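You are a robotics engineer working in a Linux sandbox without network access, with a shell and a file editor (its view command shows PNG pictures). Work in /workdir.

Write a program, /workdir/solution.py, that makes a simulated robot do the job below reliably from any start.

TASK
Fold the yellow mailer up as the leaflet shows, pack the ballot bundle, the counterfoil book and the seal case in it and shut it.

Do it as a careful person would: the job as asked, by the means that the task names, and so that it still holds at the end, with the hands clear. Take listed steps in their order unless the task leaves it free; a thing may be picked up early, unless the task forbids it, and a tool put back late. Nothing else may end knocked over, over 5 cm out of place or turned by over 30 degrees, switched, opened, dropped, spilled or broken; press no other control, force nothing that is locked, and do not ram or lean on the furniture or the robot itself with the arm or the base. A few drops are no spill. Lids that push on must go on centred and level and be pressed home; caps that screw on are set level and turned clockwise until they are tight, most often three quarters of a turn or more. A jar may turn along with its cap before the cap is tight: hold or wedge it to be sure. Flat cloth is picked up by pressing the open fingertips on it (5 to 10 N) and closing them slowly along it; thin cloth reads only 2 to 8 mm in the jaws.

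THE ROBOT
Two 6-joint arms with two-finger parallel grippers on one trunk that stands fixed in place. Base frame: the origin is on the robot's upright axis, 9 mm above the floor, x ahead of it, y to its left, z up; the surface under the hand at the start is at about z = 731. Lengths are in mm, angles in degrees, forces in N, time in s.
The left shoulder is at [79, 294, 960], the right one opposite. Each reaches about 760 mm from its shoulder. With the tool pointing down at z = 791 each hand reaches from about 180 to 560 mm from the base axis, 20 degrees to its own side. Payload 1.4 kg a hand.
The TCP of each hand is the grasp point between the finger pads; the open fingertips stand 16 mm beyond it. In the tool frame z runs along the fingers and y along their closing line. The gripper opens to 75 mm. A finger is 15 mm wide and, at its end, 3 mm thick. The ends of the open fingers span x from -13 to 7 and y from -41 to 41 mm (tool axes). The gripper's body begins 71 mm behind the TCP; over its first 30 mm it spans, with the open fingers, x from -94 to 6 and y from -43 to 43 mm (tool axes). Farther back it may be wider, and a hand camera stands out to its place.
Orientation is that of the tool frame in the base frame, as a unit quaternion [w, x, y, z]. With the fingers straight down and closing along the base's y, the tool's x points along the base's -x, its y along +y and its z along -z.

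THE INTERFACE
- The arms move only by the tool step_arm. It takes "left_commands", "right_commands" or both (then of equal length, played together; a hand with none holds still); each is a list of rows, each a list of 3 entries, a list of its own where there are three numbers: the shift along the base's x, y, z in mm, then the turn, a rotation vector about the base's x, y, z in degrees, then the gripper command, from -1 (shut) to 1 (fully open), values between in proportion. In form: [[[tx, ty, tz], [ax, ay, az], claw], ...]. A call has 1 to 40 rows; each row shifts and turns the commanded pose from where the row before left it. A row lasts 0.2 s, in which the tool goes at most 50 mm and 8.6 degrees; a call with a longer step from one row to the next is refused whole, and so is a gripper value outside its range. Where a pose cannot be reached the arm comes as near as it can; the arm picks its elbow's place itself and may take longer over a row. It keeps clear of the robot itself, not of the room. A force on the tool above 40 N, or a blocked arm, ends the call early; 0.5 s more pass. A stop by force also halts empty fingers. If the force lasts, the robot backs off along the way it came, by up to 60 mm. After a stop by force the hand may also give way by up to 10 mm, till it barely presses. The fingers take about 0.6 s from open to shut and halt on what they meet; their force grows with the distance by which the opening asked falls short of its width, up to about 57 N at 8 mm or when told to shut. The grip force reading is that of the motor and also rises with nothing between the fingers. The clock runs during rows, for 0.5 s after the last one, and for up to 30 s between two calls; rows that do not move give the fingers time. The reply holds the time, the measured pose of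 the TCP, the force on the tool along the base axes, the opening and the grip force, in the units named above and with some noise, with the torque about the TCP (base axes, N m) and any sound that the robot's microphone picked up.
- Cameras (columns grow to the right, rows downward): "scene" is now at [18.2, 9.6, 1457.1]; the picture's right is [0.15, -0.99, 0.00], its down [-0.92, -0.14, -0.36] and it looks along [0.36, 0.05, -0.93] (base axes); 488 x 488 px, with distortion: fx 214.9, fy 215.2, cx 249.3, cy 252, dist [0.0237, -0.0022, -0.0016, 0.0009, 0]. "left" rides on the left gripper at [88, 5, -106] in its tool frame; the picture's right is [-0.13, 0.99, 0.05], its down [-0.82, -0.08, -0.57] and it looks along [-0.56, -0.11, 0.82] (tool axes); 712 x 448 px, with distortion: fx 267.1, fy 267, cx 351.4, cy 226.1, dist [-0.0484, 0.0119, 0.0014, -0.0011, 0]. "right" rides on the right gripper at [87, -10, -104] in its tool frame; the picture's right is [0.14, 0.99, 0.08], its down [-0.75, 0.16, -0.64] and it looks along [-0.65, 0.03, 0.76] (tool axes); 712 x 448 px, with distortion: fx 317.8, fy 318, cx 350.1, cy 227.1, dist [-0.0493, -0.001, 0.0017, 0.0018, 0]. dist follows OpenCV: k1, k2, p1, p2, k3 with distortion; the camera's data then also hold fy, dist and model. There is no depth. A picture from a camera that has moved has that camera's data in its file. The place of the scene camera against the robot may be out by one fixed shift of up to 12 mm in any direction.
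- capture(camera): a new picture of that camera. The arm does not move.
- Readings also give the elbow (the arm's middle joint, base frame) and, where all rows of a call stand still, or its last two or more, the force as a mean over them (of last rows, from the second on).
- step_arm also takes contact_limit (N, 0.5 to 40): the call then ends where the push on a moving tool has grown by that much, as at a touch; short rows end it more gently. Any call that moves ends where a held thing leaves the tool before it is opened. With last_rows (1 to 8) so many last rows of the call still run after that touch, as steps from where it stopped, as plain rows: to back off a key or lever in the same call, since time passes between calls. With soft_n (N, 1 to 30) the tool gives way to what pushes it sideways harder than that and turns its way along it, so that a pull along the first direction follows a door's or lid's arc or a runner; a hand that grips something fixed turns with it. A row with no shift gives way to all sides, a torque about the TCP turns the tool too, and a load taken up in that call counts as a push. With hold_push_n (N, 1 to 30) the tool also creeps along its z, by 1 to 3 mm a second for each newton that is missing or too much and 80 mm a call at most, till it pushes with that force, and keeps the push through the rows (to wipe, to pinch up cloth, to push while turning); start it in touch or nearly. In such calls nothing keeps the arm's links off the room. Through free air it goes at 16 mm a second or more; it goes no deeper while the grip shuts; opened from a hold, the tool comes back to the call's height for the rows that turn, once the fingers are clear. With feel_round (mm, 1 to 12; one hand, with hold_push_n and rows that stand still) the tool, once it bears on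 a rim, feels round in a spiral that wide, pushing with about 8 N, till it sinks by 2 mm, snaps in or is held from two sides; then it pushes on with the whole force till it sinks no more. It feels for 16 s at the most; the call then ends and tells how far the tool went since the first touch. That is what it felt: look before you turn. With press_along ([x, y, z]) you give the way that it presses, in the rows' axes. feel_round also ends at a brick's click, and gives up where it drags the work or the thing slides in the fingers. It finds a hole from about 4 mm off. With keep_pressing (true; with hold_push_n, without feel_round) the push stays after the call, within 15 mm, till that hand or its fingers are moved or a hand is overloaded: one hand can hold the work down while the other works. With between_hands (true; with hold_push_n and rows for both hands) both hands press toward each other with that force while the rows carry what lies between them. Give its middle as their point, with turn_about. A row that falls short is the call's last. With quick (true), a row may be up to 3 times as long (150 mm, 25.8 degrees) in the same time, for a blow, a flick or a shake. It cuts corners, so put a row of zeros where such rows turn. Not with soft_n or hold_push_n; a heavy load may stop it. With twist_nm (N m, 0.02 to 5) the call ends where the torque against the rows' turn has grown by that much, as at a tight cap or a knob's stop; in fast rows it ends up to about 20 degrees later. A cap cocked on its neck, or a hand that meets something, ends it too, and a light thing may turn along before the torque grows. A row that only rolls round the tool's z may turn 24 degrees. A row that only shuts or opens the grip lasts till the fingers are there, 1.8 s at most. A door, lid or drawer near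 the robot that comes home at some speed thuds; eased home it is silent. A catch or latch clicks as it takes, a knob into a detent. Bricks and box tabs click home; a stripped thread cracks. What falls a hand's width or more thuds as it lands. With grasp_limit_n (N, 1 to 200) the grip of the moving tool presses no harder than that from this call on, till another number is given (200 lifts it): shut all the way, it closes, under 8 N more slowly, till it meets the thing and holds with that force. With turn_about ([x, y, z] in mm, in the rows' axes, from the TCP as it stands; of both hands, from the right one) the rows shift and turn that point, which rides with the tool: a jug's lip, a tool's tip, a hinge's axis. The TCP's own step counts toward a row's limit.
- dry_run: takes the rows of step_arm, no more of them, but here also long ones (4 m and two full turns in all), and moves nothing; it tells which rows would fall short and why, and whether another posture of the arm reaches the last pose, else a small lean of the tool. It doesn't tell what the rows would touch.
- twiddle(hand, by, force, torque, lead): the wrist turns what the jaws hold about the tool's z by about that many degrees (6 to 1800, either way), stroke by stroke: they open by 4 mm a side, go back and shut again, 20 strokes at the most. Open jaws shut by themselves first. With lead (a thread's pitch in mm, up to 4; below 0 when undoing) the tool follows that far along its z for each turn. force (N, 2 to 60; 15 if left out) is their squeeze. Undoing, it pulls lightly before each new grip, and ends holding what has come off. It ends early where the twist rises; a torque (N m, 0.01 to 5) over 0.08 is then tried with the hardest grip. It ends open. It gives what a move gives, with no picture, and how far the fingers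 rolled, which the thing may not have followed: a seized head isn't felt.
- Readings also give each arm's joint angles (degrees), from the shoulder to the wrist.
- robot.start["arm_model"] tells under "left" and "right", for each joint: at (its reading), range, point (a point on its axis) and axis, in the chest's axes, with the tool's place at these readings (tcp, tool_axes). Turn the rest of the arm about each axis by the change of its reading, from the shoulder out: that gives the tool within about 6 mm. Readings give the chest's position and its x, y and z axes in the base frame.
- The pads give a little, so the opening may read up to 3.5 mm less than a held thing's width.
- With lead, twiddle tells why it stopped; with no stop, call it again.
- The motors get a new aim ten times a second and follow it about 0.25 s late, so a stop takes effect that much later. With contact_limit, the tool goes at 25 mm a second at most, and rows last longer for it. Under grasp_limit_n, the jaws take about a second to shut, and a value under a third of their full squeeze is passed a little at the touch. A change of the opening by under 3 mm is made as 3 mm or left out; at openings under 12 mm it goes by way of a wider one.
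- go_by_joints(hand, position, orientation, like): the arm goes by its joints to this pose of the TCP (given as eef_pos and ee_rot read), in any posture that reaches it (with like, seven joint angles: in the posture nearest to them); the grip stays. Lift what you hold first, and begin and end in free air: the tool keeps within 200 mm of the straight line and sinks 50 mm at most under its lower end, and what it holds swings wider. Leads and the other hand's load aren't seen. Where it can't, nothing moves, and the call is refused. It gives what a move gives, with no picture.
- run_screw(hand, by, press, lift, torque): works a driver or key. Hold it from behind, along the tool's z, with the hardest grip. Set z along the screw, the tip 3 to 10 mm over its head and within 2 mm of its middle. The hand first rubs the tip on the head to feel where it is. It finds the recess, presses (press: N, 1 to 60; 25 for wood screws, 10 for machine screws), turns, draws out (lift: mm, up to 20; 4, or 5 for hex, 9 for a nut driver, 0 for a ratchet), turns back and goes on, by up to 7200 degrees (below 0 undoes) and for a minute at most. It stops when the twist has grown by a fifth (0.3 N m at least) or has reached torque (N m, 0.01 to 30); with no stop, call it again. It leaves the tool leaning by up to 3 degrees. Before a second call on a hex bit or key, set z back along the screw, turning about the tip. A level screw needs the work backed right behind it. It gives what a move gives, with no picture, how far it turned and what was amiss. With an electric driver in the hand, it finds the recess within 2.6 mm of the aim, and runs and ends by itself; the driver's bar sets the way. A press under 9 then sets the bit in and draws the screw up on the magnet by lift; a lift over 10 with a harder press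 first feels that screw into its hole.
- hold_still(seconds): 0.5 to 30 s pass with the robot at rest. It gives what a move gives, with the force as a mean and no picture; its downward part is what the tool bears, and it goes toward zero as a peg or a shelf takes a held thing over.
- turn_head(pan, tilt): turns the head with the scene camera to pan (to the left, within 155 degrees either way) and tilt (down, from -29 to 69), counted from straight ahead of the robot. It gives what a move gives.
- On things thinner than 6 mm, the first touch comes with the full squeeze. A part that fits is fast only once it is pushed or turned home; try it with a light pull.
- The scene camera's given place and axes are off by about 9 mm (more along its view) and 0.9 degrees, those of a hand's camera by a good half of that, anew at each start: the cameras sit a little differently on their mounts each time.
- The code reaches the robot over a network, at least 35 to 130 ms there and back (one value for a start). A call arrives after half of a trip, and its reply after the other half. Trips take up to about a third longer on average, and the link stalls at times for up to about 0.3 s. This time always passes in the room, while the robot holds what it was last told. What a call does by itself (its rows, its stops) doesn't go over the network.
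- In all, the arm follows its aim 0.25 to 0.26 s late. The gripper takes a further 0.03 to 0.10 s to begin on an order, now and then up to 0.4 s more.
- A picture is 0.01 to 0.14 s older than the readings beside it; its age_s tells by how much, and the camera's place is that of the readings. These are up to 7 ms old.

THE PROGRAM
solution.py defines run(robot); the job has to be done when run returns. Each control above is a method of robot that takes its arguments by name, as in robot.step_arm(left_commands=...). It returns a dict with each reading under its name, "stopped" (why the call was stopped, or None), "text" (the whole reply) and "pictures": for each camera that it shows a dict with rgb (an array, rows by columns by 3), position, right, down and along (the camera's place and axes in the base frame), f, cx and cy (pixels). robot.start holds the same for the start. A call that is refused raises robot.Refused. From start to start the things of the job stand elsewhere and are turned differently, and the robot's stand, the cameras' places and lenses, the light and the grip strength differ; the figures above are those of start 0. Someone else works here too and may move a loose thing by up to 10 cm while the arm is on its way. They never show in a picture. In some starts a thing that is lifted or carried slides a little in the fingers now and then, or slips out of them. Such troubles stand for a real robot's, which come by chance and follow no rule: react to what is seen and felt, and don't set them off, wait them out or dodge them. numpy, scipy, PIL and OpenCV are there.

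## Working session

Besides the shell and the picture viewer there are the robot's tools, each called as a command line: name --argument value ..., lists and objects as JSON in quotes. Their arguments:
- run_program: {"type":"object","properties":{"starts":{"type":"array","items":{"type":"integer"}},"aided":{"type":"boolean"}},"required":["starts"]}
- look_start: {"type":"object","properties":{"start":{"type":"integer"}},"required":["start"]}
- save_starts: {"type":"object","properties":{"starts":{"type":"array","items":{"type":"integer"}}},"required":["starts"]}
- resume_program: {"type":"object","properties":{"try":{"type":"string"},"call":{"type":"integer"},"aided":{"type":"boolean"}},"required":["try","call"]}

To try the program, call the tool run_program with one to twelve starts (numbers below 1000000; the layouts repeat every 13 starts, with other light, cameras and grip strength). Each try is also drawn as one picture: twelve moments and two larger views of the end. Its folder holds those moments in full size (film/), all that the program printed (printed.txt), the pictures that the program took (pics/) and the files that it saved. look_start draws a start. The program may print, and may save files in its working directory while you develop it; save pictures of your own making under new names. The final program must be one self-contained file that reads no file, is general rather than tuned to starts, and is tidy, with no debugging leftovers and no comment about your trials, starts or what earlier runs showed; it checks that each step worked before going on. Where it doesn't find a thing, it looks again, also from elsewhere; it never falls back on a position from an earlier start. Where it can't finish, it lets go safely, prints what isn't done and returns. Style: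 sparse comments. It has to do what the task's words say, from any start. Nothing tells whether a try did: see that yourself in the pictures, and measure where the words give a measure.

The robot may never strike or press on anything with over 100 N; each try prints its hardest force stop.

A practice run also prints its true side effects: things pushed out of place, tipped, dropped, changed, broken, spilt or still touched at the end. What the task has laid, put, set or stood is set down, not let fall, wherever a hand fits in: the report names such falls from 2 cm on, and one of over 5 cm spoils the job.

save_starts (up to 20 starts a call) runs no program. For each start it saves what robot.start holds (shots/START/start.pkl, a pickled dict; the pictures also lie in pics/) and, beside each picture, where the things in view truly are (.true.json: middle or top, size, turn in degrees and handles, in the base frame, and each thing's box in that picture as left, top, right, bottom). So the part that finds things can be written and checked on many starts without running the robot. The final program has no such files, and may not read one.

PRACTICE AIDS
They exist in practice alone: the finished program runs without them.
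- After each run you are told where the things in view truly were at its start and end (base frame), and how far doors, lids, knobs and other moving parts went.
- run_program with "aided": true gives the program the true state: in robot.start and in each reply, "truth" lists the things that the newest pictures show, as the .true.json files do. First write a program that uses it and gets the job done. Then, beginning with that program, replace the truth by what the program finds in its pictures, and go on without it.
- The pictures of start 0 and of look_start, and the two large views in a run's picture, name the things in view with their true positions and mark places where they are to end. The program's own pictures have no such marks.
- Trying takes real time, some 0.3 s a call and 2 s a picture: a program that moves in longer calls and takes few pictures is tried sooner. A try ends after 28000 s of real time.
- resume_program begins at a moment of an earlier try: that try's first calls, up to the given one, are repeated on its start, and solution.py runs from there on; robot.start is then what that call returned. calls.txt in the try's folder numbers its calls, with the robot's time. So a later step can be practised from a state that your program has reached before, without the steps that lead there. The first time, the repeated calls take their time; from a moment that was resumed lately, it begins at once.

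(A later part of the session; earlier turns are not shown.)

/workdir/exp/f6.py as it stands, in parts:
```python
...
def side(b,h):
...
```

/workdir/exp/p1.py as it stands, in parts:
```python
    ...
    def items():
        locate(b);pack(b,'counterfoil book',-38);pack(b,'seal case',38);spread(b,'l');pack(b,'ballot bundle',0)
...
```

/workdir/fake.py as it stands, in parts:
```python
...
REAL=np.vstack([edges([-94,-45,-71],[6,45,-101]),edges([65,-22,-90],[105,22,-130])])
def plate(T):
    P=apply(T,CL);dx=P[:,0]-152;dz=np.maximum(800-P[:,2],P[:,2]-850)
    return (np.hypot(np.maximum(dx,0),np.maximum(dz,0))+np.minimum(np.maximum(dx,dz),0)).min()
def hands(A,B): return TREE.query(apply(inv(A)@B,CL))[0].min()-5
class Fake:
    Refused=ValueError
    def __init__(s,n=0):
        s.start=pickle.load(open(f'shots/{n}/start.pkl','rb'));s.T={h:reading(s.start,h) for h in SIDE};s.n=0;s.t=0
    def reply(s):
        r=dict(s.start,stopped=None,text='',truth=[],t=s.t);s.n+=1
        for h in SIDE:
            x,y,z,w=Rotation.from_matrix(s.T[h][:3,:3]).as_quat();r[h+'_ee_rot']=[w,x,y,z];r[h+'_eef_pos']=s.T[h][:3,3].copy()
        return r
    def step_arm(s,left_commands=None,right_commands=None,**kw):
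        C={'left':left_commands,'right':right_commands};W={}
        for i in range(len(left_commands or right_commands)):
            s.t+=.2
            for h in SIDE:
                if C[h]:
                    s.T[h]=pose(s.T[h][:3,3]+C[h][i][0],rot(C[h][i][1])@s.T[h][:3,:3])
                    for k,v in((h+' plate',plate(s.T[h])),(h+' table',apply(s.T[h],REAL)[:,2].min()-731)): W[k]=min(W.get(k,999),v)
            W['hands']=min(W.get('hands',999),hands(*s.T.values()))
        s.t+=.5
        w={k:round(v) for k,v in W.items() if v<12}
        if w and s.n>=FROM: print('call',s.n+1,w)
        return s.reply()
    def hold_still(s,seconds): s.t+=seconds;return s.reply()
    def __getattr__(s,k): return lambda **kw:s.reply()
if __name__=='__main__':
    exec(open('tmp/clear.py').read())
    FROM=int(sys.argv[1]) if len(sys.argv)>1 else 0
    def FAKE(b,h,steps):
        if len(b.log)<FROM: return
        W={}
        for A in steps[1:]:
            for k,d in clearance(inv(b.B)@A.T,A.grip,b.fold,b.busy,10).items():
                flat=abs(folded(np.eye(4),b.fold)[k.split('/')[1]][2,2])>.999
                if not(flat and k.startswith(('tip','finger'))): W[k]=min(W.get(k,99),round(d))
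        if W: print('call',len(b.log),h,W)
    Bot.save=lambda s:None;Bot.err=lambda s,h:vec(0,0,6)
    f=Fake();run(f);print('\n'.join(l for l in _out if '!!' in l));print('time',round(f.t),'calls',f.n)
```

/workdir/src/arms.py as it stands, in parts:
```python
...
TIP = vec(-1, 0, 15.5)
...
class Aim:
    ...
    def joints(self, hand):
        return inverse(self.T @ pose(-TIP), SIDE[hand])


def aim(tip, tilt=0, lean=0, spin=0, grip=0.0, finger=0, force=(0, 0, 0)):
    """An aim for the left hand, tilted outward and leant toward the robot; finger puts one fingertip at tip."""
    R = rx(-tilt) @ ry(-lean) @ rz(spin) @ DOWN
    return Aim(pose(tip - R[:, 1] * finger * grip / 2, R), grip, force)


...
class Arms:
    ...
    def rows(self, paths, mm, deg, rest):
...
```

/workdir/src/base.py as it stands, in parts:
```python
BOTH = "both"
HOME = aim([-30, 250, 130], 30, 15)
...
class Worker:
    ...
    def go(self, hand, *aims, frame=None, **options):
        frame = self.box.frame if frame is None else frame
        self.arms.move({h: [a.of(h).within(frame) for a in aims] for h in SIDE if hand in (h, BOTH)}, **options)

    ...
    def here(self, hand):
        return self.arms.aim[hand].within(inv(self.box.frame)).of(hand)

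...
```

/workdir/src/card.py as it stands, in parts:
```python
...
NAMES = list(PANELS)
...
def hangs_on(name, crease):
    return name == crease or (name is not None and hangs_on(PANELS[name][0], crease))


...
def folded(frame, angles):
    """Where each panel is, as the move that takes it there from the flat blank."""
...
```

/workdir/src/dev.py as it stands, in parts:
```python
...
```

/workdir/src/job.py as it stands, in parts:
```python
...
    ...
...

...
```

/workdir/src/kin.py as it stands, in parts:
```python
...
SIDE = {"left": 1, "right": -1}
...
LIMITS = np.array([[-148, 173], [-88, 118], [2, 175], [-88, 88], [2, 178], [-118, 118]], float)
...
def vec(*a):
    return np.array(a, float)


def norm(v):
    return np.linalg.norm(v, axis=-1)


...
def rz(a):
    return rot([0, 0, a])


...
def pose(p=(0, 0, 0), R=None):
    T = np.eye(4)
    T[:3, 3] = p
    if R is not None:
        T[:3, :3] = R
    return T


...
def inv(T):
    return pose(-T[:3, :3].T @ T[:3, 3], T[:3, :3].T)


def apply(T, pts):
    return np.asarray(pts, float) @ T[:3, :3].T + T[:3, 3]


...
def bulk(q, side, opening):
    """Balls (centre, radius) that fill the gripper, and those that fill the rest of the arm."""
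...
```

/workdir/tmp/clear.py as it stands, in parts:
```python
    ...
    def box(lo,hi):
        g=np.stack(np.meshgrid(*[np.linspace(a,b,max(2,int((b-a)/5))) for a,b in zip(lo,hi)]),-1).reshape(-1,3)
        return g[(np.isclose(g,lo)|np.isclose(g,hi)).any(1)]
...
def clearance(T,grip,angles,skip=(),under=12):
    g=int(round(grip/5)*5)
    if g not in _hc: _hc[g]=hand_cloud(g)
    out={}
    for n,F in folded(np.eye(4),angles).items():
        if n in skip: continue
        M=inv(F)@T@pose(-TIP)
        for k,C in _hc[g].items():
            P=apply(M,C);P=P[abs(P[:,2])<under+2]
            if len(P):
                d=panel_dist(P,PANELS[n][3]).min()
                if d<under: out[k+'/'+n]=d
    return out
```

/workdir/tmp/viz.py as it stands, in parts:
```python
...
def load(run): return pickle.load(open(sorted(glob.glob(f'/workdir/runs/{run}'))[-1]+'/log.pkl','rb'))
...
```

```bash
        self.arms.move({hand: [grasp.but([0, 0, z], free) for z in (8, 16, 25, 100)]})
        self.items[name] = place

    def handy(self, name, leans=(PACKING_LEAN, 15, 0, 42, -15)):
        """A grasp for an item, which is dragged to where there is one."""
        for _ in range(4):
            self.locate(name)
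            grasp = best_grasp(self.items[name], self.obstacles(), leans)
            if grasp:
                return grasp
            self.drag(name)
            self.survey()
        raise Trouble(f"the {name} cannot be grasped")

    def parking(self, name, hand, lean, obstacles):
        """A place on the bare table, out of the way of the work, from which an item can be packed."""
        others = cover([footprint(other, place) for other, place in self.items.items() if other != name])
        free = (distance(others) > 28) & (distance(self.leaflet) > 40) & (distance(~self.top) > 6)
        free &= distance(self.swept | shadow(self.box.frame, self.box.fold)) > 15
        places = [pose([*p, self.table], rz(atan(*(p - SHOULDER[hand])[::-1]))) for p in GRID[::3, ::3][free[::3, ::3]]]
        places = [place for place in places if values_at(free, footprint(name, place)).all()]
        crowding = distance(distance(self.elbowroom) > 10) + np.maximum(30 - distance(~self.top), 0) / 3

        def cost(place):
            return norm(place[:3, 3] - self.items[name][:3, 3]) + 30 * values_at(crowding, footprint(name, place)).max()

        for place in sorted(places, key=cost):
            paths = [grasp_at(place, a).but([0, 0, z]) for a in (lean, PACKING_LEAN) for z in (0, 100)]
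            if all(ease(hand, step) > 12 and room(hand, step, obstacles) > 15 for step in paths):
                return place
        raise Trouble(f"there is no room for the {name}")

    def park(self, name, obstacles):
        hand, place, lean = self.handy(name)
        goal = self.parking(name, hand, lean, obstacles)
        self.pick(name, hand, place, lean)
        self.travel(hand, grasp_at(goal, lean, 0).but([0, 0, 50]), mm=20)
        self.put(name, hand, goal, lean)
        self.travel(hand, HOME.of(hand).within(self.box.frame))

    def pack(self, name):
        """The first two items go to either side, and the last between them."""
        hand, place, lean = self.handy(name)
        if lean != PACKING_LEAN:
            return self.park(name, self.obstacles())
        if len(self.packed) == 2:
            self.spread(hand)
        v = 0 if len(self.packed) == 2 else 38 * SIDE[hand]
        if len(self.packed) == 1:
            v = -38 * np.sign((inv(self.box.frame) @ self.items[self.packed[0]])[1, 3])
        self.pick(name, hand, place, lean)
        over = grasp_at(pose([-20, v * SIDE[hand], 105]), lean, 0)
        self.travel(hand, over.but([0, 250, 0]).of(hand).within(self.box.frame), mm=20, rest=1)
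        self.check_held(name, hand)
        self.glance(OTHER[hand])
        self.go(hand, over.but([0, 60, 0]), over.but([15, 0, -5]), mm=20)
        self.put(name, hand, self.box.frame @ pose([8, v, 1.5]), lean)
        self.go(hand, over, rest=1)
        view = self.capture(hand)[0]
        self.go(hand, HOME)
        if self.spot(view, name, 25):
            self.packed.append(name)

    def spread(self, hand):
        middle = aim([5, 0, 7], 0, PACKING_LEAN)
        self.go(hand, middle.but([-25, 0, 110]), middle.but([0, 0, 50]))
        self.go(hand, middle, mm=8)
        self.go(hand, *[middle.but(grip=grip) for grip in range(15, 56, 5)], rest=1)
        self.go(hand, middle.but(grip=50), middle.but([0, 0, 50], 50), middle.but([-25, 0, 110]), HOME)
E
cat > src/job.py <<'E'


ERECT = {name: 90.0 * (name not in ("lid", "tuck") and "wing" not in name) for name in CREASES}
PIVOT = vec(60, 0, 0)


def under_lid(angle, v=106, r=150, push=(0, 0), hinge=66.5, behind=0):
    """The fingertip from the side behind the lid, which is turned like a page; push is across and along it."""
    out, normal = vec(cos(angle), 0, sin(angle)), vec(-sin(angle), 0, cos(angle))
    tip = vec(hinge, v, 0) + (r + 66.5 - hinge) * out - behind * normal
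    dip, = lookup(tip[2], (5, 33), (55, 8)) if angle < 60 else lookup(angle, (60, 8), (90, 15), (165, 45))
    slant, = lookup(angle, (0, 20), (30, 15), (90, 12), (165, -10))
    way = vec(cos(dip) * sin(slant), -cos(dip) * cos(slant), -sin(dip))
    return pointing(tip, way, force=push[0] * normal - push[1] * out)


def behind_lid(angle, r, push=(0, 0)):
    return under_lid(angle, 65, r, push, behind=4)


def on_side_wall(u, z, lean=30, grip=0, push=0):
    return aim([u, 104.7, z], 0, lean, 0, grip, force=[0, 0, -push])


def with_lid(step, angle):
    return step.within(about([66.5, 0, 72.8], [0, -angle, 0]))


class Job(Packer):
    def __init__(self, robot):
        super().__init__(robot)
        self.latched = []

    def calibrate(self, frame, *aims):
        views = [self.scene]
        for step in aims:
            self.go(BOTH, step.but(grip=75), frame=frame, rest=1)
            views += self.capture(*SIDE)
        self.box.fit(views, (50, 40, 30, 20, 12, 8, 5, 3, 3), learn=True)
        return views

    def look_around(self):
        self.go(BOTH, ASIDE, frame=np.eye(4))
        self.arms.reply = self.robot.turn_head(pan=0, tilt=62)
        self.scene, = self.capture("scene")
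        self.box.search(self.scene)
        self.box.fit([self.scene], (20, 12, 8))
        self.calibrate(pose([400, 0, self.table]), HOME, aim([-40, 150, 90], 30, 25, -90),
                       aim([-70, 130, 130], 10, 10, -30), aim([20, 190, 140], 55, -3, 88))
        self.top, self.leaflet = map_table(self.scene, self.box.frame, self.box.fold)
        for name in ITEMS:
            self.locate(name)

    def refine(self):
        views = self.calibrate(self.box.frame, aim([-25, 140, 40], 8, 8), aim([0, 150, 90], 30, 25, -90),
                               aim([110, 160, 70], 55, 5, -35), aim([-30, 170, 70], 40, 10, 80))
        for hand in SIDE:
            self.box.fit_fingertips([view for view in views if view.camera == hand])
        self.survey()

    def station(self, x):
        """The most central pose at this distance in which the mailer keeps clear of the leaflet."""
        clear = distance(self.leaflet)
        frames = [pose([x, y, self.box.frame[2, 3]], rz(y / 15)) for y in sorted(range(-100, 101, 10), key=abs)]
        return max(frames, key=lambda frame: min(clear[shadow(frame, self.box.fold)].min(), 12))

    def route(self, goal):
        """Poses through which the blank can be slid and turned to a goal."""
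        start, clear = self.box.frame, distance(self.leaflet)

        def strokes(*stops):
            frames = []
            for A, B in zip(stops, stops[1:]):
                count = int(max(abs(heading(inv(A) @ B)) / 42, norm(B[:3, 3] - A[:3, 3]) / 170)) + 1
                frames += [blend(A @ pose(PIVOT), B @ pose(PIVOT), (k + 1) / count) @ pose(-PIVOT) for k in range(count)]
            return frames

        def turned_at(x, y):
            return strokes(start, *[pose([x, y, T[2, 3]], T[:3, :3]) @ pose(-PIVOT) for T in (start, goal)], goal)

        if abs(heading(inv(start) @ goal)) < 42:
            return strokes(start, goal)
        centres = sorted(((x, y) for x in (450, 430, 410) for y in range(-60, 121, 20)),
                         key=lambda c: np.hypot(c[0] - 450, c[1]))
        return turned_at(*max(centres, key=lambda c: min(values_at(clear, c), 305)))

    def stroke(self, goal):
        """Slides the blank under two fingertips."""
        start = self.box.frame
        middle = heading(blend(start, goal, 0.5))
        grab, span = (pose([-5, 0, 0]), 195) if abs(middle) < 20 else (pose([5, 0, 0], rz(-middle)), 120)
        frames = start @ grab, goal @ grab
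        fingers = {hand: max((aim([0, span, 0], 14, lean).of(hand) for lean in (10, 20, 0, 30, -10)), key=lambda a: min(
            ease(hand, *[a.but([0, 0, z]).within(T) for T in frames for z in (0, 70)]), 20)) for hand in SIDE}

        def step(frame, *heights, press=0, pull=0, **options):
            self.arms.move({hand: [a.within(frame).but([0, 0, z], force=pull * unit(
                a.within(frames[1]).tip - a.within(frames[0]).tip) - [0, 0, press]) for z in heights]
                for hand, a in fingers.items()}, **options)

        step(frames[0], 80, 40, rest=1)
        if self.box.agreement(self.capture("left")[0]) < 0.5:
            raise Trouble("the mailer has moved")
        step(frames[0], 10)
        step(frames[0], 1, press=6, mm=4)
        step(frames[1], 1, press=6, pull=3, mm=8, deg=3)
        step(frames[1], 2, 70, mm=15)

    def slide(self, x):
        def there():
            off = inv(self.station(x)) @ self.box.frame
            return abs(off[0, 3]) < 10 and abs(off[1, 3]) < 14 and abs(heading(off)) < 4

        self.attempt("slide the mailer", lambda: self.stroke(self.next_stroke(self.station(x))), there, tries=14)

    def next_stroke(self, goal):
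        frames = self.route(goal)
        return frames[len(frames) > 1 and norm(apply(frames[0], PIVOT) - apply(self.box.frame, PIVOT)) < 40]

    def clear_space(self):
        stops = [self.box.frame, *self.route(self.station(360)), self.station(405)]
        self.swept = np.any([shadow(blend(A, B, s), self.box.fold) for A, B in zip(stops, stops[1:])
                             for s in np.linspace(0, 1, 7)], 0)
        zones = [(-60, 60, 250, 400), (170, 300, 100, 325), (-60, 60, -300, -250)]
        self.elbowroom = cover([apply(self.station(x), [[a, c, 0], [b, c, 0], [b, d, 0], [a, d, 0]])
                                for (a, b, c, d), x in zip(zones, (395, 360, 405))])
        taken, obstacles = distance(self.swept | self.elbowroom) < 4, standing(pose([410, 0, self.table]), ERECT)
        for name in sorted(ITEMS, key=lambda item: -abs(self.items[item][1, 3])):
            first = self.items[name]
            if values_at(taken, footprint(name, first)).any() or not best_grasp(first, obstacles):
                parked = []
                self.attempt(f"put the {name} aside", lambda: parked.append(self.park(name, obstacles)), lambda: parked)

    def pin(self, hand, spot, push, *approach):
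        """Holds the mailer down with a fingertip."""
        self.go(hand, *[spot.but(shift) for shift in approach or [(0, 0, 70)]], spot.but([0, 0, 9]))
        self.go(hand, spot.but(force=[0, 0, -push]), mm=5, rest=1)
        self.glance(OTHER[hand])

    def lift_wing(self):
        """Bends the left wing up by its edge, so that a finger can get under the lid."""
        self.slide(360)
        self.pin("right", pointing([175, 20, 1], [0.4, -0.3, -1], [-1, 0.5, 0]), 9)
        for down in (1.5, 1, 2.5):
            beside = aim([210, 171, -7], 12, 14, 0, 20, 1)
            self.go("left", beside.but([0, 4, 47]), beside.but([0, 1, 15]))
            self.go("left", beside, mm=4)
            level = self.miss("left")[2] - 7

            def at_edge(angle, push=6.0, lift=0.0):
                return aim([210, 96.7 + 64 * cos(angle), level + 64 * sin(angle)], 12, 14, 0, 20, 1,
                           rx(angle) @ [0, -push, lift])

            self.go("left", at_edge(0).but([0, 10, 0], force=[0, 0, -down]), at_edge(0, down + 1, -down),
                    at_edge(0, 6 + down / 2, -down), mm=4)
            self.go("left", at_edge(0), at_edge(0), at_edge(18, 6, 1.4), mm=4)
            if self.miss("left")[1] > -11:
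                self.go("left", at_edge(28, 5.8, 2.1), at_edge(41, 5.2, 3), at_edge(55, 4.5, 3), mm=4, rest=1)
                break
        self.leave("left", [0, 8, 1], [0, 16, 3], [0, 30, 5])
        self.leave("right", [0, 0, 60])

    def reach_under_lid(self):
        self.go("left", under_lid(1, 190).but([0, 0, 50]), under_lid(1, 180).but([0, 0, 10]))
        self.go("left", under_lid(1, 175), under_lid(1), mm=8)

    def crease_front(self):
        """Turns the whole blank about the front crease, after which the front wall stays a little raised."""
        self.slide(360)
        self.pin("right", pointing([-85, 10, 1], [0.1, -0.4, -1], [-0.3, 1, 0]), 12)
        self.reach_under_lid()
        self.go("left", *[under_lid(a, push=(1, 0), hinge=-66.5) for a in (4, 10, 20, 30, 45, 60, 70)], mm=15)
        self.go("left", *[under_lid(a, hinge=-66.5) for a in (45, 30, 15, 8, 4)],
                *[under_lid(2, v) for v in (106, 130, 180)], under_lid(2, 190).but([0, 0, 50]), mm=20)
        self.leave("right", [0, 0, 80])

    def raise_front(self):
        def outside(angle, push=0):
            out, normal = vec(-cos(angle), 0, sin(angle)), vec(sin(angle), 0, cos(angle))
            r, gap, tilt, lean, rise = lookup(angle, (20, 67, 13, 30, 29, 50), (50, 62, 9, 30, 33, 25),
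                                              (80, 58, 2, 30, 35, 0), (120, 60, 2, 30, 35, -40), (150, 60, 2, 25, 35, -80))
            return aim(vec(-66.5, 28, 0) + r * out - gap * normal, tilt, lean, -90, 20, -1,
                       push * vec(cos(rise), 0, sin(rise)))

        self.slide(405)
        self.pin("right", aim([75, 15, 1], 25, 10, -30), 15, [-30, 100, 115], [-20, 0, 105])
        self.go("left", aim([-150, 80, 80], 30, 15, -90, 20, -1), aim([-150, 28, 20], 30, 18, -90, 20, -1))
        self.go("left", outside(20), mm=8)
        self.braced("left", outside(35, 3), outside(50, 4), *[outside(a, 5) for a in (70, 95, 115, 130)], share=0.8, mm=8)
        self.braced("left", outside(140, 8), outside(150, 13), outside(158, 17), share=0.5, mm=8, rest=7)
        self.braced("left", *[outside(a) for a in (135, 110, 85, 65)], mm=12)
        self.leave("left", [-10, 0, 60])
        self.leave("right", [-20, 0, 105], [-30, 100, 115])

    def crease_back(self):
        self.slide(360)
        self.pin("right", aim([15, 5, 1], 20, 8, -75), 12, [-30, 100, 115], [-20, 0, 105])
        self.reach_under_lid()
        self.braced("left", *[under_lid(a, push=(2, 0)) for a in (10, 20, 30, 45, 60, 75, 88)], mm=12)
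        self.braced("left", *[under_lid(a) for a in (60, 45, 30, 20)], mm=20)
        self.leave("right", [0, 0, 50], [0, 170, 90])
        self.leave("left", [0, 90, 0])

    def raise_back(self):
        def on_wall(angle, r, push=0):
            tip = vec(66.5 + r * cos(angle) + 4 * sin(angle), 50, r * sin(angle) - 4 * cos(angle))
            return pointing(tip, [-0.05, -0.6, -1], [-1, 0.3, 0], [-0.3 * push, 0, -push])

        self.slide(360)
        self.pin("right", pointing([10, 190, 1], [0.2, -0.45, -1], [-1, 0.3, 0]), 14)
        start = self.box.fold["back"] - 9
        self.go("left", under_lid(start, 200, 200), under_lid(start, 106, 200), behind_lid(start + 2, 200))
        self.go("left", *[behind_lid(angle, r, (1.5, 1.5)) for angle, r in (
            (45, 200), (60, 195), (75, 190), (90, 175), (105, 160), (120, 140), (128, 120)) if angle > start], mm=12)
        self.go("left", *[on_wall(a, 58, push) for a, push in ((132, 4), (142, 7), (152, 12), (158, 17))], mm=8, rest=5)
        self.go("left", on_wall(140, 58), on_wall(125, 65), behind_lid(110, 90), behind_lid(90, 100),
                behind_lid(70, 100), mm=12)
        self.leave("right", [-5, 20, 25], [-50, 60, 80])
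        self.go("left", aim([120, 130, 100], 70, 20), aim([110, 200, 100], 60, 25))

    def fold_ears(self, hand):
        def behind(end, angle, push=0, r=45, z=32):
            out, normal = vec(-end * sin(angle), cos(angle), 0), vec(-end * cos(angle), -sin(angle), 0)
            attitude = lookup(angle, (50, 40, 10, 80), (100, 40, -8, 75)) if end < 0 else lookup(
                angle, (0, 50, 0, -45), (50, 60, 5, -25), (90, 62, 15, -5), (125, 58, 30, 15), (160, 52, 40, 35))
            return aim(vec(end * 69, 105, z) + r * out - 6 * normal, *attitude, force=push * normal)

        self.slide(402)
        self.pin(OTHER[hand], aim([0, 42, 1], 20, 8, -75), 15, [-30, 100, 115], [-20, 0, 105])
        for end, name in ((1, " back ear"), (-1, " front ear")):
            if self.box.fold[hand + name] < 80:
                self.go(hand, behind(end, -20, r=110, z=80), behind(end, -28, r=85), behind(end, -32))
                self.braced(hand, *[behind(end, a, 1.5) for a in (0, 20, 40, 60, 90)],
                            *[behind(end, a, 2.5) for a in (110, 130, 145, 160)], mm=8, rest=5)
                self.braced(hand, *[behind(end, a) for a in (140, 110, 80)], mm=12)
                self.leave(hand, [0, 70, 30])
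        self.leave(OTHER[hand], [-20, 0, 105], [-30, 100, 115])

    def clamp(self, hand, grasp, approach, squeeze, thickness):
        """Holds the mailer by a wall."""
        self.go(hand, grasp.but(approach, 40), grasp.but(grip=40))
        self.go(hand, grasp.but(), grasp_limit_n=squeeze, rest=3)
        if abs(self.arms.opening(hand) - thickness) > 0.55 * thickness:
            raise Trouble("the wall is not between the fingers")

    def press_lid_forward(self, hand, r):
        self.go(hand, aim([100, 210, r], 60, 25), under_lid(60, 180, r), behind_lid(60, r))
        self.go(hand, behind_lid(75, r, (1, 0)), behind_lid(92, r, (1.5, 0)), mm=10)

    def release_lid(self, hand, r):
        self.go(hand, behind_lid(75, r), behind_lid(65, r), mm=8)
        self.go(hand, under_lid(62, 180, r), aim([100, 210, r], 60, 25), HOME)

    def reach_under_side(self, hand, z):
        self.go(hand, aim([-25, 285, z + 35], 57, 10), aim([-25, 280, z], 57, 10))
        self.go(hand, aim([-25, 235, z], 57, 10), mm=8)

    def roll_over(self, hand):
        """Raises a side wall with one finger and bends its inner half over the other finger."""
        def outside(angle):
            tilt, lean, grip = lookup(angle, (0, 57, 10, 0), (25, 75, 15, 0), (50, 75, 22, 0), (70, 75, 28, 31),
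                                      (90, 65, 28, 62), (100, 60, 28, 62))
            return aim([0, 108.3 + 124 * cos(angle) + 3 * sin(angle), 124 * sin(angle)], tilt, lean, 0, grip, -1,
                       1.5 * vec(0, -sin(angle), cos(angle)))

        self.braced(hand, *[outside(a) for a in (10, 25, 40, 55, 70, 85, 95)], mm=10)
        self.braced(hand, *[self.rolling(a) for a in (30, 50, 75, 90, 105)], mm=8)

    @staticmethod
    def rolling(angle):
        v, z, tilt, lean, grip = lookup(angle, (20, 91, 124, 55, 27, 65), (50, 68, 112, 40, 27, 66), (75, 55, 93, 27, 27, 68),
                                        (90, 52, 79, 24, 27, 68), (110, 55, 60, 16, 28, 61), (135, 65, 41, 4, 30, 50),
                                        (160, 82, 28, -5, 33, 33), (180, 100, 24, -2, 33, 9))
        force = 3.5 * vec(0, -cos(angle), -sin(angle)) if angle < 100 else vec(0, 0, -1.5)
        return aim([8, v, z], tilt, lean, 0, grip, -1, force)

    def roll_in(self, hand):
        self.go(hand, *[self.rolling(a) for a in (122, 135, 148, 160, 170, 180)], mm=4, rest=2, grasp_limit_n=200)

    def seat(self, hand):
        """Presses the rolled wall down and together till its tabs click."""
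        for push in (7, 12):
            self.go(hand, on_side_wall(8, 16, 33, 20), on_side_wall(8, 16, 33, 20, push), mm=5)
            self.go(hand, on_side_wall(8, 16, 33, 7, push), rest=3)
            if self.arms.clicks:
                self.latched.append(hand)
                self.box.fold.update({name: 90.0 for name in CREASES if hand in name and "wing" not in name},
                                     front=90.0, back=90.0)
                break
        self.go(hand, on_side_wall(8, 19, 33, 30), on_side_wall(8, 45, 33, 30), mm=8)
        self.go(hand, on_side_wall(-32, 110, 33, 30), HOME)

    def first_side(self):
        def on_front_wall(angle, push=0, tipped=0):
            return aim([-66.5 - 45 * cos(angle), 65, 45 * sin(angle)], 30, 90 - angle, -90,
                       force=[0, 0, -push]).within(about([66.5, 0, 0], [0, tipped, 0]))

        self.slide(402)
        self.arms.clicks = 0
        self.clamp("right", on_front_wall(self.box.fold["front"]), [-5, 0, 60], 20, 3)
        self.go("right", on_front_wall(88, 8), mm=6)
        self.press_lid_forward("left", 100)
        self.release_lid("left", 100)
        self.go("right", on_front_wall(88), on_front_wall(88, -1, 6), on_front_wall(88, -1, 13), mm=6)
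        self.reach_under_side("left", 4)
        self.go("right", on_front_wall(88), on_front_wall(88, 8), mm=6)
        self.glance("right", "left")
        self.roll_over("left")
        self.leave("right", [0, 0, 70], grip=40)
        self.press_lid_forward("right", 130)
        self.roll_in("left")
        self.release_lid("right", 130)
        self.seat("left")

    def tow(self, hand, x):
        """Holds the mailer by a finished side wall and draws it to its station."""
        self.clamp(hand, on_side_wall(-14, 44, 31), [-20, 0, 65], 30, 9)
        self.box.frame = self.station(x)
        self.go(hand, on_side_wall(-14, 44, 31), on_side_wall(-14, 44, 31, push=4), mm=8, deg=3, rest=1)
        self.glance(OTHER[hand])

    def second_side(self):
        def holding(push, tipped=0):
            return hold.but(force=[0, 0, -push]).within(about([0, 110, 0], [-tipped, 0, 0]))

        self.tow("left", 410)
        self.arms.clicks, hold = 0, self.here("left")
        self.go("left", holding(2, 4), holding(2, 8), mm=6, deg=3)
        self.reach_under_side("right", 20)
        self.go("left", holding(2), holding(5), mm=6, deg=3)
        self.roll_over("right")
        self.roll_in("right")
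        self.seat("right")
        self.leave("left", [-15, 0, 50], [-35, 0, 70], grip=30)

    def hold_front_wall(self, hand):
        grasp = aim([-66.5, 55, 42], 35, 0, -90)
        self.clamp(hand, grasp, [-10, 20, 63], 35, 3)
        self.go(hand, grasp.but(force=[0, 0, -5]), rest=1)
        self.glance(OTHER[hand])

    def fold_wing(self, hand):
        def around(angle, push=0, ahead=0):
            grip, = lookup(angle, (95, 70), (120, 54), (150, 32), (175, 11))
            return aim([66.5 - ahead - 47 * sin(angle) + 3 * cos(angle), 96.7 + 47 * cos(angle) + 2 * sin(angle), 138],
                       55, -3, 88, grip, 1, [-0.7 * push * max(cos(angle), 0), -push * sin(angle), 0])

        if hand == "left":
            self.tow("right", 410)
        else:
            self.hold_front_wall("left")
        self.go(hand, around(-25).but([-50, 90, 0]), around(-25).but([0, 50, 0]), around(-25), grasp_limit_n=200)
        self.braced(hand, around(0), around(25, 1.2, 7), around(50, 2.4, 4),
                    *[around(a, 2.8) for a in (75, 95, 120, 150, 175)], mm=6, rest=8)
        self.go(hand, around(175).but(grip=60), rest=2)
        self.leave(hand, [-10, 80, 10], [-60, 170, 0])
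        self.leave(OTHER[hand], [-15, 20, 50], [-35, 60, 75], grip=30)

    def crease_tuck(self):
        def pinching(lid, angle, grip=0, push=0):
            step = aim([66.5, 40, 236], 45, 0, -90, grip).within(about([66.5, 0, 202.2], [0, -angle, 0]))
            return with_lid(step, lid).but(force=[push, 0, 0])

        self.hold_front_wall("left")
        start = pinching(self.box.fold["lid"], self.box.fold["tuck"], 50)
        self.go("right", start.but([-60, 190, -20]), start.but([0, 110, 0]), start)
        self.go("right", start.but(grip=0), grasp_limit_n=200, rest=3)
        self.braced("right", pinching(-3, 50, 0, 2), pinching(-12, 85, 0, 2.5), pinching(-24, 108, 0, 3), mm=8, rest=1)
        self.braced("right", pinching(-8, 70), pinching(0, 42), mm=8)
        self.go("right", pinching(0, 42, 30), rest=2)
        self.leave("right", [0, 85, 10], [-40, 190, 0])
        self.leave("left", [-15, 40, 50], [-30, 120, 70], grip=30)

    def shut(self):
        """The right hand spans lid and tuck and steers the tuck in behind the front wall; the left presses."""
        def spanning(lid, angle, slack, push=0):
            turn = min(lid, 30)
            grip = (40 * sin(angle) + 3) / cos(turn) + slack
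            tip = vec(66.5 - 40 * sin(angle) + 1.5 * cos(angle), 40, 202.2 + 40 * cos(angle) + 1.5 * sin(angle))
            step = aim([0, 0, 0], 35, 0, -90, grip, -1).within(pose(tip, ry(turn)))
            return with_lid(step, lid).but(force=[0, 0, -push])

        def on_lid(angle, push=0, gap=2):
            out, normal = vec(-cos(angle), 0, sin(angle)), vec(sin(angle), 0, cos(angle))
            return aim(vec(66.5, 40, 72.8) + 85 * out + gap * normal, 40, 0, -70, force=[0, 0, -push])

        start = spanning(0, 20, 45)
        self.go("right", start.but([-60, 180, -20]), start.but([0, 80, 0]), start)
        self.go("right", spanning(0, 55, 28, 1), spanning(0, 95, 15, 2), spanning(5, 115, 8, 2), spanning(20, 118, 5, 2),
                spanning(30, 120, -2, 2), *[spanning(lid, 120, -2, 2.5) for lid in (45, 58, 70)], mm=6)
        self.go("left", on_lid(20, gap=50).but([0, 100, 0]), on_lid(20, gap=30))
        self.go("left", on_lid(20, 3), mm=6)
        last = self.here("right")
        self.go("right", last.but(grip=last.grip + 4), last.but(-60 * last.T[:3, 2], last.grip + 10), mm=8)
        self.go("right", HOME)
        self.go("left", on_lid(10, 4), on_lid(0, 4), on_lid(0, 10), mm=5, rest=2)
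        self.go("left", on_lid(0), on_lid(0, gap=70), mm=8)

    def bend(self, act, least, *creases):
        self.attempt("fold the " + " and the ".join(creases), act,
                     lambda: all(self.box.fold[crease] > least for crease in creases), *creases)

    def steps(self):
        yield "find the things", self.look_around
        yield "clear a space", self.clear_space
        yield "lay the mailer straight", lambda: self.slide(360)
        yield "check the hands against the cameras", self.refine
        yield "lift a wing", lambda: self.bend(self.lift_wing, 12, "left wing")
        yield "crease the front wall", lambda: self.bend(self.crease_front, 13, "front")
        yield "raise the front wall", lambda: self.bend(self.raise_front, 70, "front")
        yield "crease the back wall", lambda: self.bend(self.crease_back, 18, "back")
        yield "raise the back wall", lambda: self.bend(self.raise_back, 70, "back")
        for hand in ("right", "left"):
            yield f"fold the {hand} ears in", lambda h=hand: self.bend(
                lambda: self.fold_ears(h), 80, h + " back ear", h + " front ear")
        for hand, act in (("left", self.first_side), ("right", self.second_side)):
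            yield f"roll the {hand} wall in", lambda h=hand, a=act: self.attempt(
                f"latch the {h} wall", a, lambda: h in self.latched, tries=1)
        for name in ITEMS:
            yield f"pack the {name}", lambda n=name: self.attempt(
                f"pack the {n}", lambda: self.pack(n), lambda: n in self.packed, tries=6)
        for hand in SIDE:
            yield f"fold the {hand} wing", lambda h=hand: self.bend(lambda: self.fold_wing(h), 85, h + " wing")
        yield "fold the tuck", lambda: self.bend(self.crease_tuck, 28, "tuck")
        yield "shut the lid", lambda: self.bend(self.shut, 86, "lid")


def run(robot):
    job = Job(robot)
    steps = list(job.steps())
    for number, (_, step) in enumerate(steps):
        try:
            step()
        except (Trouble, robot.Refused) as trouble:
            job.let_go()
            print(f"Stopped: {trouble}. Not done:", ", ".join(what for what, _ in steps[number:]))
            return
E
cat > src/dev.py <<'E'


# ---- development only ----
import pickle, time, sys, glob, copy, traceback, inspect, hashlib
np.set_printoptions(precision=1, suppress=True, linewidth=200)
_out = []
def say(*a): _out.append(" ".join(f'{x:.1f}' if isinstance(x, float) else str(x) for x in a))
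def print(*a): say('!!', *a)
def I(v): return '[' + ' '.join(str(int(round(x))) for x in v) + ']'
TN={'front':'front wall','back':'back wall','lid':'lid','tuck':'tuck flap'}
for _h in SIDE: TN.update({f'{_h} {a}':f'{_h} {b}' for a,b in(('front ear','front ear'),('back ear','back ear'),('outer','outer wall'),('top','wall top'),('inner','inner wall'),('wing','lid wing'))})
def short(n): return n if n in('lid','tuck') else ''.join(w[0] for w in n.split())
class Spy:
    def __init__(s, robot):
        s.robot, s.start, s.Refused = robot, robot.start, robot.Refused
        s.log = []; s.last = robot.start; s.truth = {}; s.base = 0; s.note('start', {}, robot.start); s.told = {}
    def note(s, name, kw, r):
        if 'left_eef_pos' in r: s.last = {k: v for k, v in r.items() if k not in ('pictures', 'truth')}
        s.now = {t['name'].replace('yellow mailer ', ''): t for t in r.get('truth', [])}; s.truth.update(s.now)
        s.log.append(dict(call=name, kw=kw, reply=r, last=s.last, n=s.base + len(s.log)))
        extra = [l for l in r['text'].split('\n') if l and not l.startswith(('t:', 'left_', 'right_', 'chest', 'head pan', 'left joints allow', 'right joints allow', 'stops so', 'taken'))]
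        if extra and name != 'start': say('  >>', s.n, extra)
    @property
    def n(s): return s.base + len(s.log) - 1
    def __getattr__(s, name):
        def f(**kw):
            r = getattr(s.robot, name)(**kw); s.note(name, kw, r); return r
        return f
    def save(s):
        pickle.dump(s.log, open('log.pkl', 'wb')); open('out.txt', 'w').write('\n'.join(_out) + '\n')
STOP = 99; ONCE = False; SPLIT = 0
class Quit(Exception): pass
def state(job):
    d = {k: v for k, v in vars(job).items() if k not in ('robot', 'box', 'arms', 'scene') and not callable(v)}
    a = job.arms
    return copy.deepcopy(dict(job=d, box={k: v for k, v in vars(job.box).items() if not callable(v)}, scene=job.scene and vars(job.scene), trend=a.trend, command=a.command, aim={h: (x.T, x.grip, x.force) for h, x in a.aim.items()}))
def restore(job, m):
    vars(job).update(m['job']); vars(job.box).update(m['box']); job.scene = View.__new__(View); vars(job.scene).update(m['scene'])
    a = job.arms; a.trend, a.command, a.aim = m['trend'], m['command'], {h: Aim(*x) for h, x in m['aim'].items()}
def run(robot):
    spy = Spy(robot); job = Job(spy); job.gauge = np.eye(4); first = 0; marks = []; t0 = time.time()
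    def true_frame():
        m = spy.truth.get('yellow mailer')
        return m and pose(m['centre'], rz(m['yaw'] + 90))
    def box():
        if 'yellow mailer' not in spy.now: return ''
        D = inv(job.box.frame) @ job.gauge @ true_frame(); t = spy.now['yellow mailer']['tilt']
        return f"box{I([*D[:2, 3], heading(D)])}" + (f't{t}' if t > 1 else '')
    def angles():
        o = []
        for k, n in TN.items():
            if n in spy.now and abs(spy.now[n]['now'] - spy.told.get(k, 0)) > 2.5: spy.told[k] = spy.now[n]['now']; o.append(f'{short(k)}={spy.told[k]:.0f}')
        return ' '.join(o)
    move0 = job.arms.move
    def move(paths, **kw):
        f = next(f for f in inspect.stack(0)[1:] if f.function not in ('go', 'braced', 'travel', 'step', 'move'))
        n = len(next(iter(paths.values())))
        if f.function in (SPLIT or ()) and n > 1:
            for i in range(n): move({h: p[i:i + 1] for h, p in paths.items()}, **dict(kw, rest=kw.get('rest', 0) * (i == n - 1)))
            return
        try: move0(paths, **kw)
        finally:
            R = job.box.frame[:3, :3]
            spy.log[-1].update(aim={h: (a.T, a.grip, a.force) for h, a in job.arms.aim.items()}, at={h: job.arms.at(h) for h in SIDE}, B=job.box.frame, fn=f.function, hands=list(paths))
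            say(' ', spy.n, f.function, *[f"{h[0]}{I(job.here(h).tip)}e{I(job.miss(h))}F{I(spy.last[h + '_ft_force'] @ R * [1, SIDE[h], 1])}g{job.arms.opening(h):.0f}" for h in paths], box(), angles())
    job.arms.move = move
    follow0 = job.box.follow
    def follow(views, creases=(), *a, **k):
        before = copy.deepcopy(dict(frame=job.box.frame, fold=job.box.fold, errors=job.box.errors, creases=creases, nv=len(views)))
        q = follow0(views, creases, *a, **k); spy.log[-1].setdefault('follow', []).append(dict(before, truth=dict(spy.truth), gauge=job.gauge))
        now = {}
        for e in spy.log[-len(views):]: now.update({t['name'].replace('yellow mailer ', ''): t for t in e['reply'].get('truth', [])})
        spy.now = now; F = job.box.frame
        say(' *', spy.n, f'see {q:.2f}', I([*F[:2, 3], heading(F)]), box(), *[f"{short(k)}={job.box.fold[k]:.0f}/{now.get(n, {}).get('now', np.nan):.0f}" for k, n in TN.items() if k in creases or n in now and abs(now[n]['now'] - job.box.fold[k]) > 4])
        return q
    job.box.follow = follow
    spot0 = job.spot
    def spot(view, name, *a, **k):
        r = spot0(view, name, *a, **k); t = spy.truth.get(name); P = job.items.get(name)
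        D = inv(job.gauge @ pose(t['centre'], rz(t['yaw']))) @ P if t and P is not None else np.eye(4)
        say(' *', spy.n, 'spot', view.camera, name, r, P is not None and I([*P[:2, 3], heading(P)]), 'err', I([*D[:2, 3], wrap(2 * heading(D)) / 2]))
        return r
    job.spot = spot
    if robot.start['t'] > 0:
        for f in sorted(glob.glob('/workdir/runs/*/marks.pkl'))[::-1]:
            hit = [m for m in pickle.load(open(f, 'rb')) if abs(m['t'] - robot.start['t']) < 1.5 and 'pos' in m and norm(vec(*m['pos']) - [*robot.start['left_eef_pos'], *robot.start['right_eef_pos']]) < 1.5]
            if hit: break
        m = hit[0]; restore(job, m); first = m['next']; spy.base = m['call']; spy.truth = dict(m['truth'], **spy.truth)
    if ONCE:
        attempt0 = job.attempt
        def attempt(what, *a, **k):
            if what.startswith(('fold', 'latch')): k['tries'] = ONCE
            return attempt0(what, *a, **k)
        job.attempt = attempt
    try:
        for i, (what, step) in list(enumerate(job.steps()))[first:STOP]:
            say('--', i, what); step()
            if i in (0, 3) and true_frame() is not None: job.gauge = job.box.frame @ inv(true_frame()); say('gauge', I(job.box.frame[:3, 3] - true_frame()[:3, 3]), job.box.errors['left'], job.box.errors['right'])
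            job.arms.reply = spy.hold_still(seconds=0.5)
            marks.append(dict(state(job), t=spy.last['t'], pos=[*spy.last['left_eef_pos'], *spy.last['right_eef_pos']], next=i + 1, call=spy.n, truth=dict(spy.truth)))
            say('==', i, 'call', spy.n, f"t={spy.last['t']:.0f}")
        say('DONE')
    except Trouble as e:
        say('FAILED', i, what, e)
    except Exception:
        say('FAILED', traceback.format_exc())
    finally:
        spy.told = {}; spy.now = spy.truth; say('END', angles(), 'wall', round(time.time() - t0))
        if 'FAKE' not in globals(): spy.save(); pickle.dump(marks, open('marks.pkl', 'wb'))
E
cat > mk.sh <<'E'
#!/bin/bash
# mk.sh            -> final program;  mk.sh 'STOP=5'  -> development build with that extra line
cat src/{kin,card,cam,eyes,items,arms,base,pack,job}.py > solution.py
if [ $# -gt 0 ]; then cat src/dev.py >> solution.py; printf '%s\n' "$@" >> solution.py; fi
python3 -m py_compile solution.py
E
./mk.sh 'STOP=4'; df -h /workdir | tail -1; du -sh runs
```

```text
/dev/vda        252G  4.7G   77G   6% /
1.1G	runs
```

```bash
cd /workdir && sed -i 's/for n,F in folded(np.eye(4),angles).items():/for n,F in zip(NAMES,folded(np.eye(4),angles)):/' tmp/clear.py && python3 - <<'E'
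s=open('fake.py').read();s=s[:s.index('class Fake')]
s+='''
exec(open('tmp/clear.py').read())
import builtins,inspect
class Rob:
    Refused=ValueError;start=pickle.load(open('shots/0/start.pkl','rb'))
def check(y0,only=None,dx=0,card=False,yaw=None):
    job=Job(Rob());A=job.arms;out={};st=dict(busy=(),name='')
    job.station=lambda x:pose([x+dx,y0,741.5],rz(y0/15 if yaw is None else yaw))
    def slide(x): job.box.frame=job.station(x);job.go(BOTH,HOME)
    job.slide=slide;job.glance=lambda *a,**k:0;job.survey=lambda *a,**k:job.go(BOTH,HOME);job.miss=lambda h:vec(0,0,6)*(job.here(h).tip[2]<-5)
    A.opening=lambda h:9 if abs(job.here(h).tip[1])>90 else 3
    def move(paths,mm=30,deg=6,rest=0,**k):
        f=next(f for f in inspect.stack(0)[1:] if f.function not in('go','braced','travel','step'));S=A.rows(paths,mm,deg,0);W={};A.clicks=2
        def note(k,v,lim):
            if v<lim: W[k]=min(W.get(k,99),round(v))
        for i in range(1,len(next(iter(S.values())))):
            for h in S:
                a=A.aim[h]=S[h][i];T=a.T@pose(-TIP);q,m=a.joints(h);j=np.minimum(q-LIMITS[:,0],LIMITS[:,1]-q)
                note(h[0]+(f' q{j.argmin()+1}' if j.min()<=m else ' reach'),m,6);note(h[0]+' plate',plate(T),12);note(h[0]+' table',apply(T,REAL)[:,2].min()-740,5)
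                if card:
                    for c,d in clearance(inv(job.box.frame)@a.T,a.grip,job.box.fold,[n for n in NAMES if any(hangs_on(n,b) for b in st['busy'])],6).items():
                        flat=abs(folded(np.eye(4),job.box.fold)[NAMES.index(c.split('/')[1])][2,2])>.999
                        if not(flat and c.startswith(('tip','finger'))): note(h[0]+' '+c,d,6)
            note('hands',hands(*[a.T@pose(-TIP) for a in A.aim.values()]),12)
            B=[bulk(a.joints(h)[0],SIDE[h],a.grip)[1] for h,a in A.aim.items()]
            note('arms',(norm(B[0][:,None,:3]-B[1][:,:3])-B[0][:,None,3]-B[1][:,3]).min()+20,10)
        if W and f.function!='slide':
            o=out.setdefault(st['name']+'/'+f.function+(f':{f.lineno}' if card else ''),{})
            for k,v in W.items(): o[k]=min(o.get(k,99),v)
    A.move=move;A.at=lambda h:A.aim[h].T
    ears=lambda h,a:{h+' back ear':a,h+' front ear':a};side=lambda h:{h+' '+k:90 for k in('outer','top','inner','back ear','front ear')}
    for name,args,after,extra in (('lift_wing',(),{'left wing':21},{}),('crease_front',(),{'front':21,'back':0},{}),('raise_front',(),{'front':83},{}),('crease_back',(),{'back':29},{}),('raise_back',(),{'back':82},{}),
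        ('fold_ears',('right',),ears('right',93),{}),('fold_ears',('left',),ears('left',93),{}),('first_side',(),side('left'),dict(front=90,back=90)),('second_side',(),side('right'),{}),('spread',('left',),{},{}),
        ('fold_wing',('left',),{'left wing':93},{}),('fold_wing',('right',),{'right wing':93},{}),('crease_tuck',(),{'tuck':41},{}),('shut',(),{'lid':90},{})):
        st.update(name=name+''.join(a[0] for a in args),busy=list(after))
        if name=='spread': slide(410)
        if not only or name in only: getattr(job,name)(*args);job.go(BOTH,HOME)
        job.box.fold.update(after,**extra)
    for k,v in out.items(): builtins.print(y0,k,v)
if __name__=='__main__': exec(sys.argv[1])
'''
open('fake.py','w').write(s)
E
python3 fake.py 'check(0);check(60);check(-25)' & python3 fake.py 'check(0,card=True)' > tmp/o.txt; wait; cat tmp/o.txt
```

```text
0 lift_wing/lift_wing {'hands': 3}
0 lift_wing/leave {'hands': 3}
0 raise_front/raise_front {'hands': 5}
0 shut/shut {'r q4': 5, 'hands': 4}
60 lift_wing/lift_wing {'hands': 3}
60 lift_wing/leave {'hands': 3}
60 raise_front/raise_front {'l plate': 11, 'hands': 5}
60 fold_wingl/fold_wing {'l q4': 4}
60 shut/shut {'r q4': -7, 'r reach': -24, 'hands': 4}
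-25 lift_wing/lift_wing {'hands': 3}
-25 lift_wing/leave {'hands': 3}
-25 raise_front/raise_front {'hands': 5}
-25 shut/shut {'hands': 4}
0 lift_wing/lift_wing:1167 {'hands': 3}
0 lift_wing/leave:741 {'hands': 3}
0 raise_front/raise_front:1199 {'hands': 5}
0 raise_front/raise_front:1200 {'hands': 5}
0 fold_earsr/fold_ears:1242 {'r plate/right wing': 1}
0 first_side/clamp:1251 {'r tip/front': -1, 'r finger/front': -1}
0 first_side/first_side:1310 {'r tip/front': -1, 'r finger/front': -1}
0 first_side/press_lid_forward:1257 {'l finger/lid': -1, 'l finger/left wing': -1, 'l plate/left wing': -1, 'l tip/lid': -1, 'l motor/left wing': 4, 'r plate/right wing': -1, 'r finger/right wing': -1, 'r finger/lid': -1, 'r tip/lid': -1, 'r motor/right wing': 2}
0 first_side/release_lid:1260 {'l tip/lid': -1, 'l finger/lid': -1, 'l finger/left wing': -1, 'l plate/left wing': -1, 'r tip/lid': -1, 'r finger/lid': -1, 'r finger/right wing': -1, 'r plate/right wing': -1, 'r motor/right wing': 1}
0 first_side/first_side:1313 {'r tip/front': -1, 'r finger/front': -1}
0 first_side/first_side:1315 {'r tip/front': -1, 'r finger/front': -1}
0 first_side/roll_over:1275 {'r tip/front': -1, 'r finger/front': -1}
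0 first_side/roll_over:1276 {'r tip/front': -1, 'r finger/front': -1, 'l finger/left wing': -1}
0 first_side/leave:741 {'r tip/front': -1, 'r finger/front': -1}
0 first_side/roll_in:1287 {'l finger/left wing': 0}
0 first_side/seat:1299 {'l finger/left wing': -1, 'l plate/left wing': 0}
0 second_side/clamp:1251 {'l tip/left outer': -1, 'l finger/left outer': -1, 'l tip/left inner': -1, 'l tip/left front ear': -1, 'l finger/left front ear': -1, 'l finger/left inner': -1}
0 second_side/tow:1328 {'l tip/left front ear': -1, 'l finger/left front ear': -1, 'l tip/left outer': -1, 'l finger/left outer': -1, 'l tip/left inner': -1, 'l finger/left inner': -1}
0 second_side/second_side:1337 {'l tip/left front ear': -1, 'l finger/left front ear': -1, 'l tip/left outer': -1, 'l finger/left outer': -1, 'l tip/left inner': -1, 'l finger/left inner': -1}
0 second_side/second_side:1339 {'l tip/left front ear': -1, 'l finger/left front ear': -1, 'l tip/left outer': -1, 'l finger/left outer': -1, 'l tip/left inner': -1, 'l finger/left inner': -1}
0 second_side/roll_over:1275 {'l tip/left front ear': -1, 'l finger/left front ear': -1, 'l tip/left outer': -1, 'l finger/left outer': -1, 'l tip/left inner': -1, 'l finger/left inner': -1}
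0 second_side/roll_over:1276 {'l tip/left front ear': -1, 'l finger/left front ear': -1, 'l tip/left outer': -1, 'l finger/left outer': -1, 'l tip/left inner': -1, 'l finger/left inner': -1, 'r finger/right wing': 1, 'r finger/lid': 1, 'r finger/tuck': 2}
0 second_side/roll_in:1287 {'r finger/lid': 3, 'r finger/right wing': 3}
0 second_side/leave:741 {'l tip/left front ear': -1, 'l finger/left front ear': -1, 'l tip/left outer': -1, 'l finger/left outer': -1, 'l tip/left inner': -1, 'l finger/left inner': -1}
0 fold_wingl/clamp:1251 {'r tip/right outer': -1, 'r finger/right outer': -1, 'r tip/right inner': -1, 'r tip/right front ear': -1, 'r finger/right front ear': -1, 'r finger/right inner': -1}
0 fold_wingl/tow:1328 {'r tip/right front ear': -1, 'r finger/right front ear': -1, 'r tip/right outer': -1, 'r finger/right outer': -1, 'r tip/right inner': -1, 'r finger/right inner': -1}
0 fold_wingl/fold_wing:1362 {'r tip/right front ear': -1, 'r finger/right front ear': -1, 'r tip/right outer': -1, 'r finger/right outer': -1, 'r tip/right inner': -1, 'r finger/right inner': -1, 'l tip/lid': 2, 'l finger/lid': 3}
0 fold_wingl/leave:741 {'r tip/right front ear': -1, 'r finger/right front ear': -1, 'r tip/right outer': -1, 'r finger/right outer': -1, 'r tip/right inner': -1, 'r finger/right inner': -1}
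0 fold_wingr/clamp:1251 {'l tip/front': -1, 'l finger/front': -1}
0 fold_wingr/hold_front_wall:1348 {'l tip/front': -1, 'l finger/front': -1}
0 fold_wingr/fold_wing:1362 {'l tip/front': -1, 'l finger/front': -1, 'r tip/lid': 2, 'r finger/lid': 3}
0 fold_wingr/leave:741 {'l tip/front': -1, 'l finger/front': -1}
0 crease_tuck/clamp:1251 {'l tip/front': -1, 'l finger/front': -1}
0 crease_tuck/hold_front_wall:1348 {'l tip/front': -1, 'l finger/front': -1}
0 crease_tuck/crease_tuck:1377 {'l tip/front': -1, 'l finger/front': -1, 'r tip/lid': -1, 'r finger/lid': -1, 'r plate/right wing': -1, 'r finger/right wing': -1}
0 crease_tuck/crease_tuck:1378 {'r tip/lid': 0, 'r finger/lid': -1, 'r finger/right wing': -1, 'r plate/right wing': 0, 'l tip/front': -1, 'l finger/front': -1}
0 crease_tuck/leave:741 {'l tip/front': -1, 'l finger/front': -1}
0 shut/shut:1397 {'r q4': 5}
0 shut/shut:1400 {'hands': 9}
0 shut/shut:1401 {'hands': 4}
0 shut/shut:1403 {'r tip/front': 6, 'r finger/front': 5, 'hands': 4}
```

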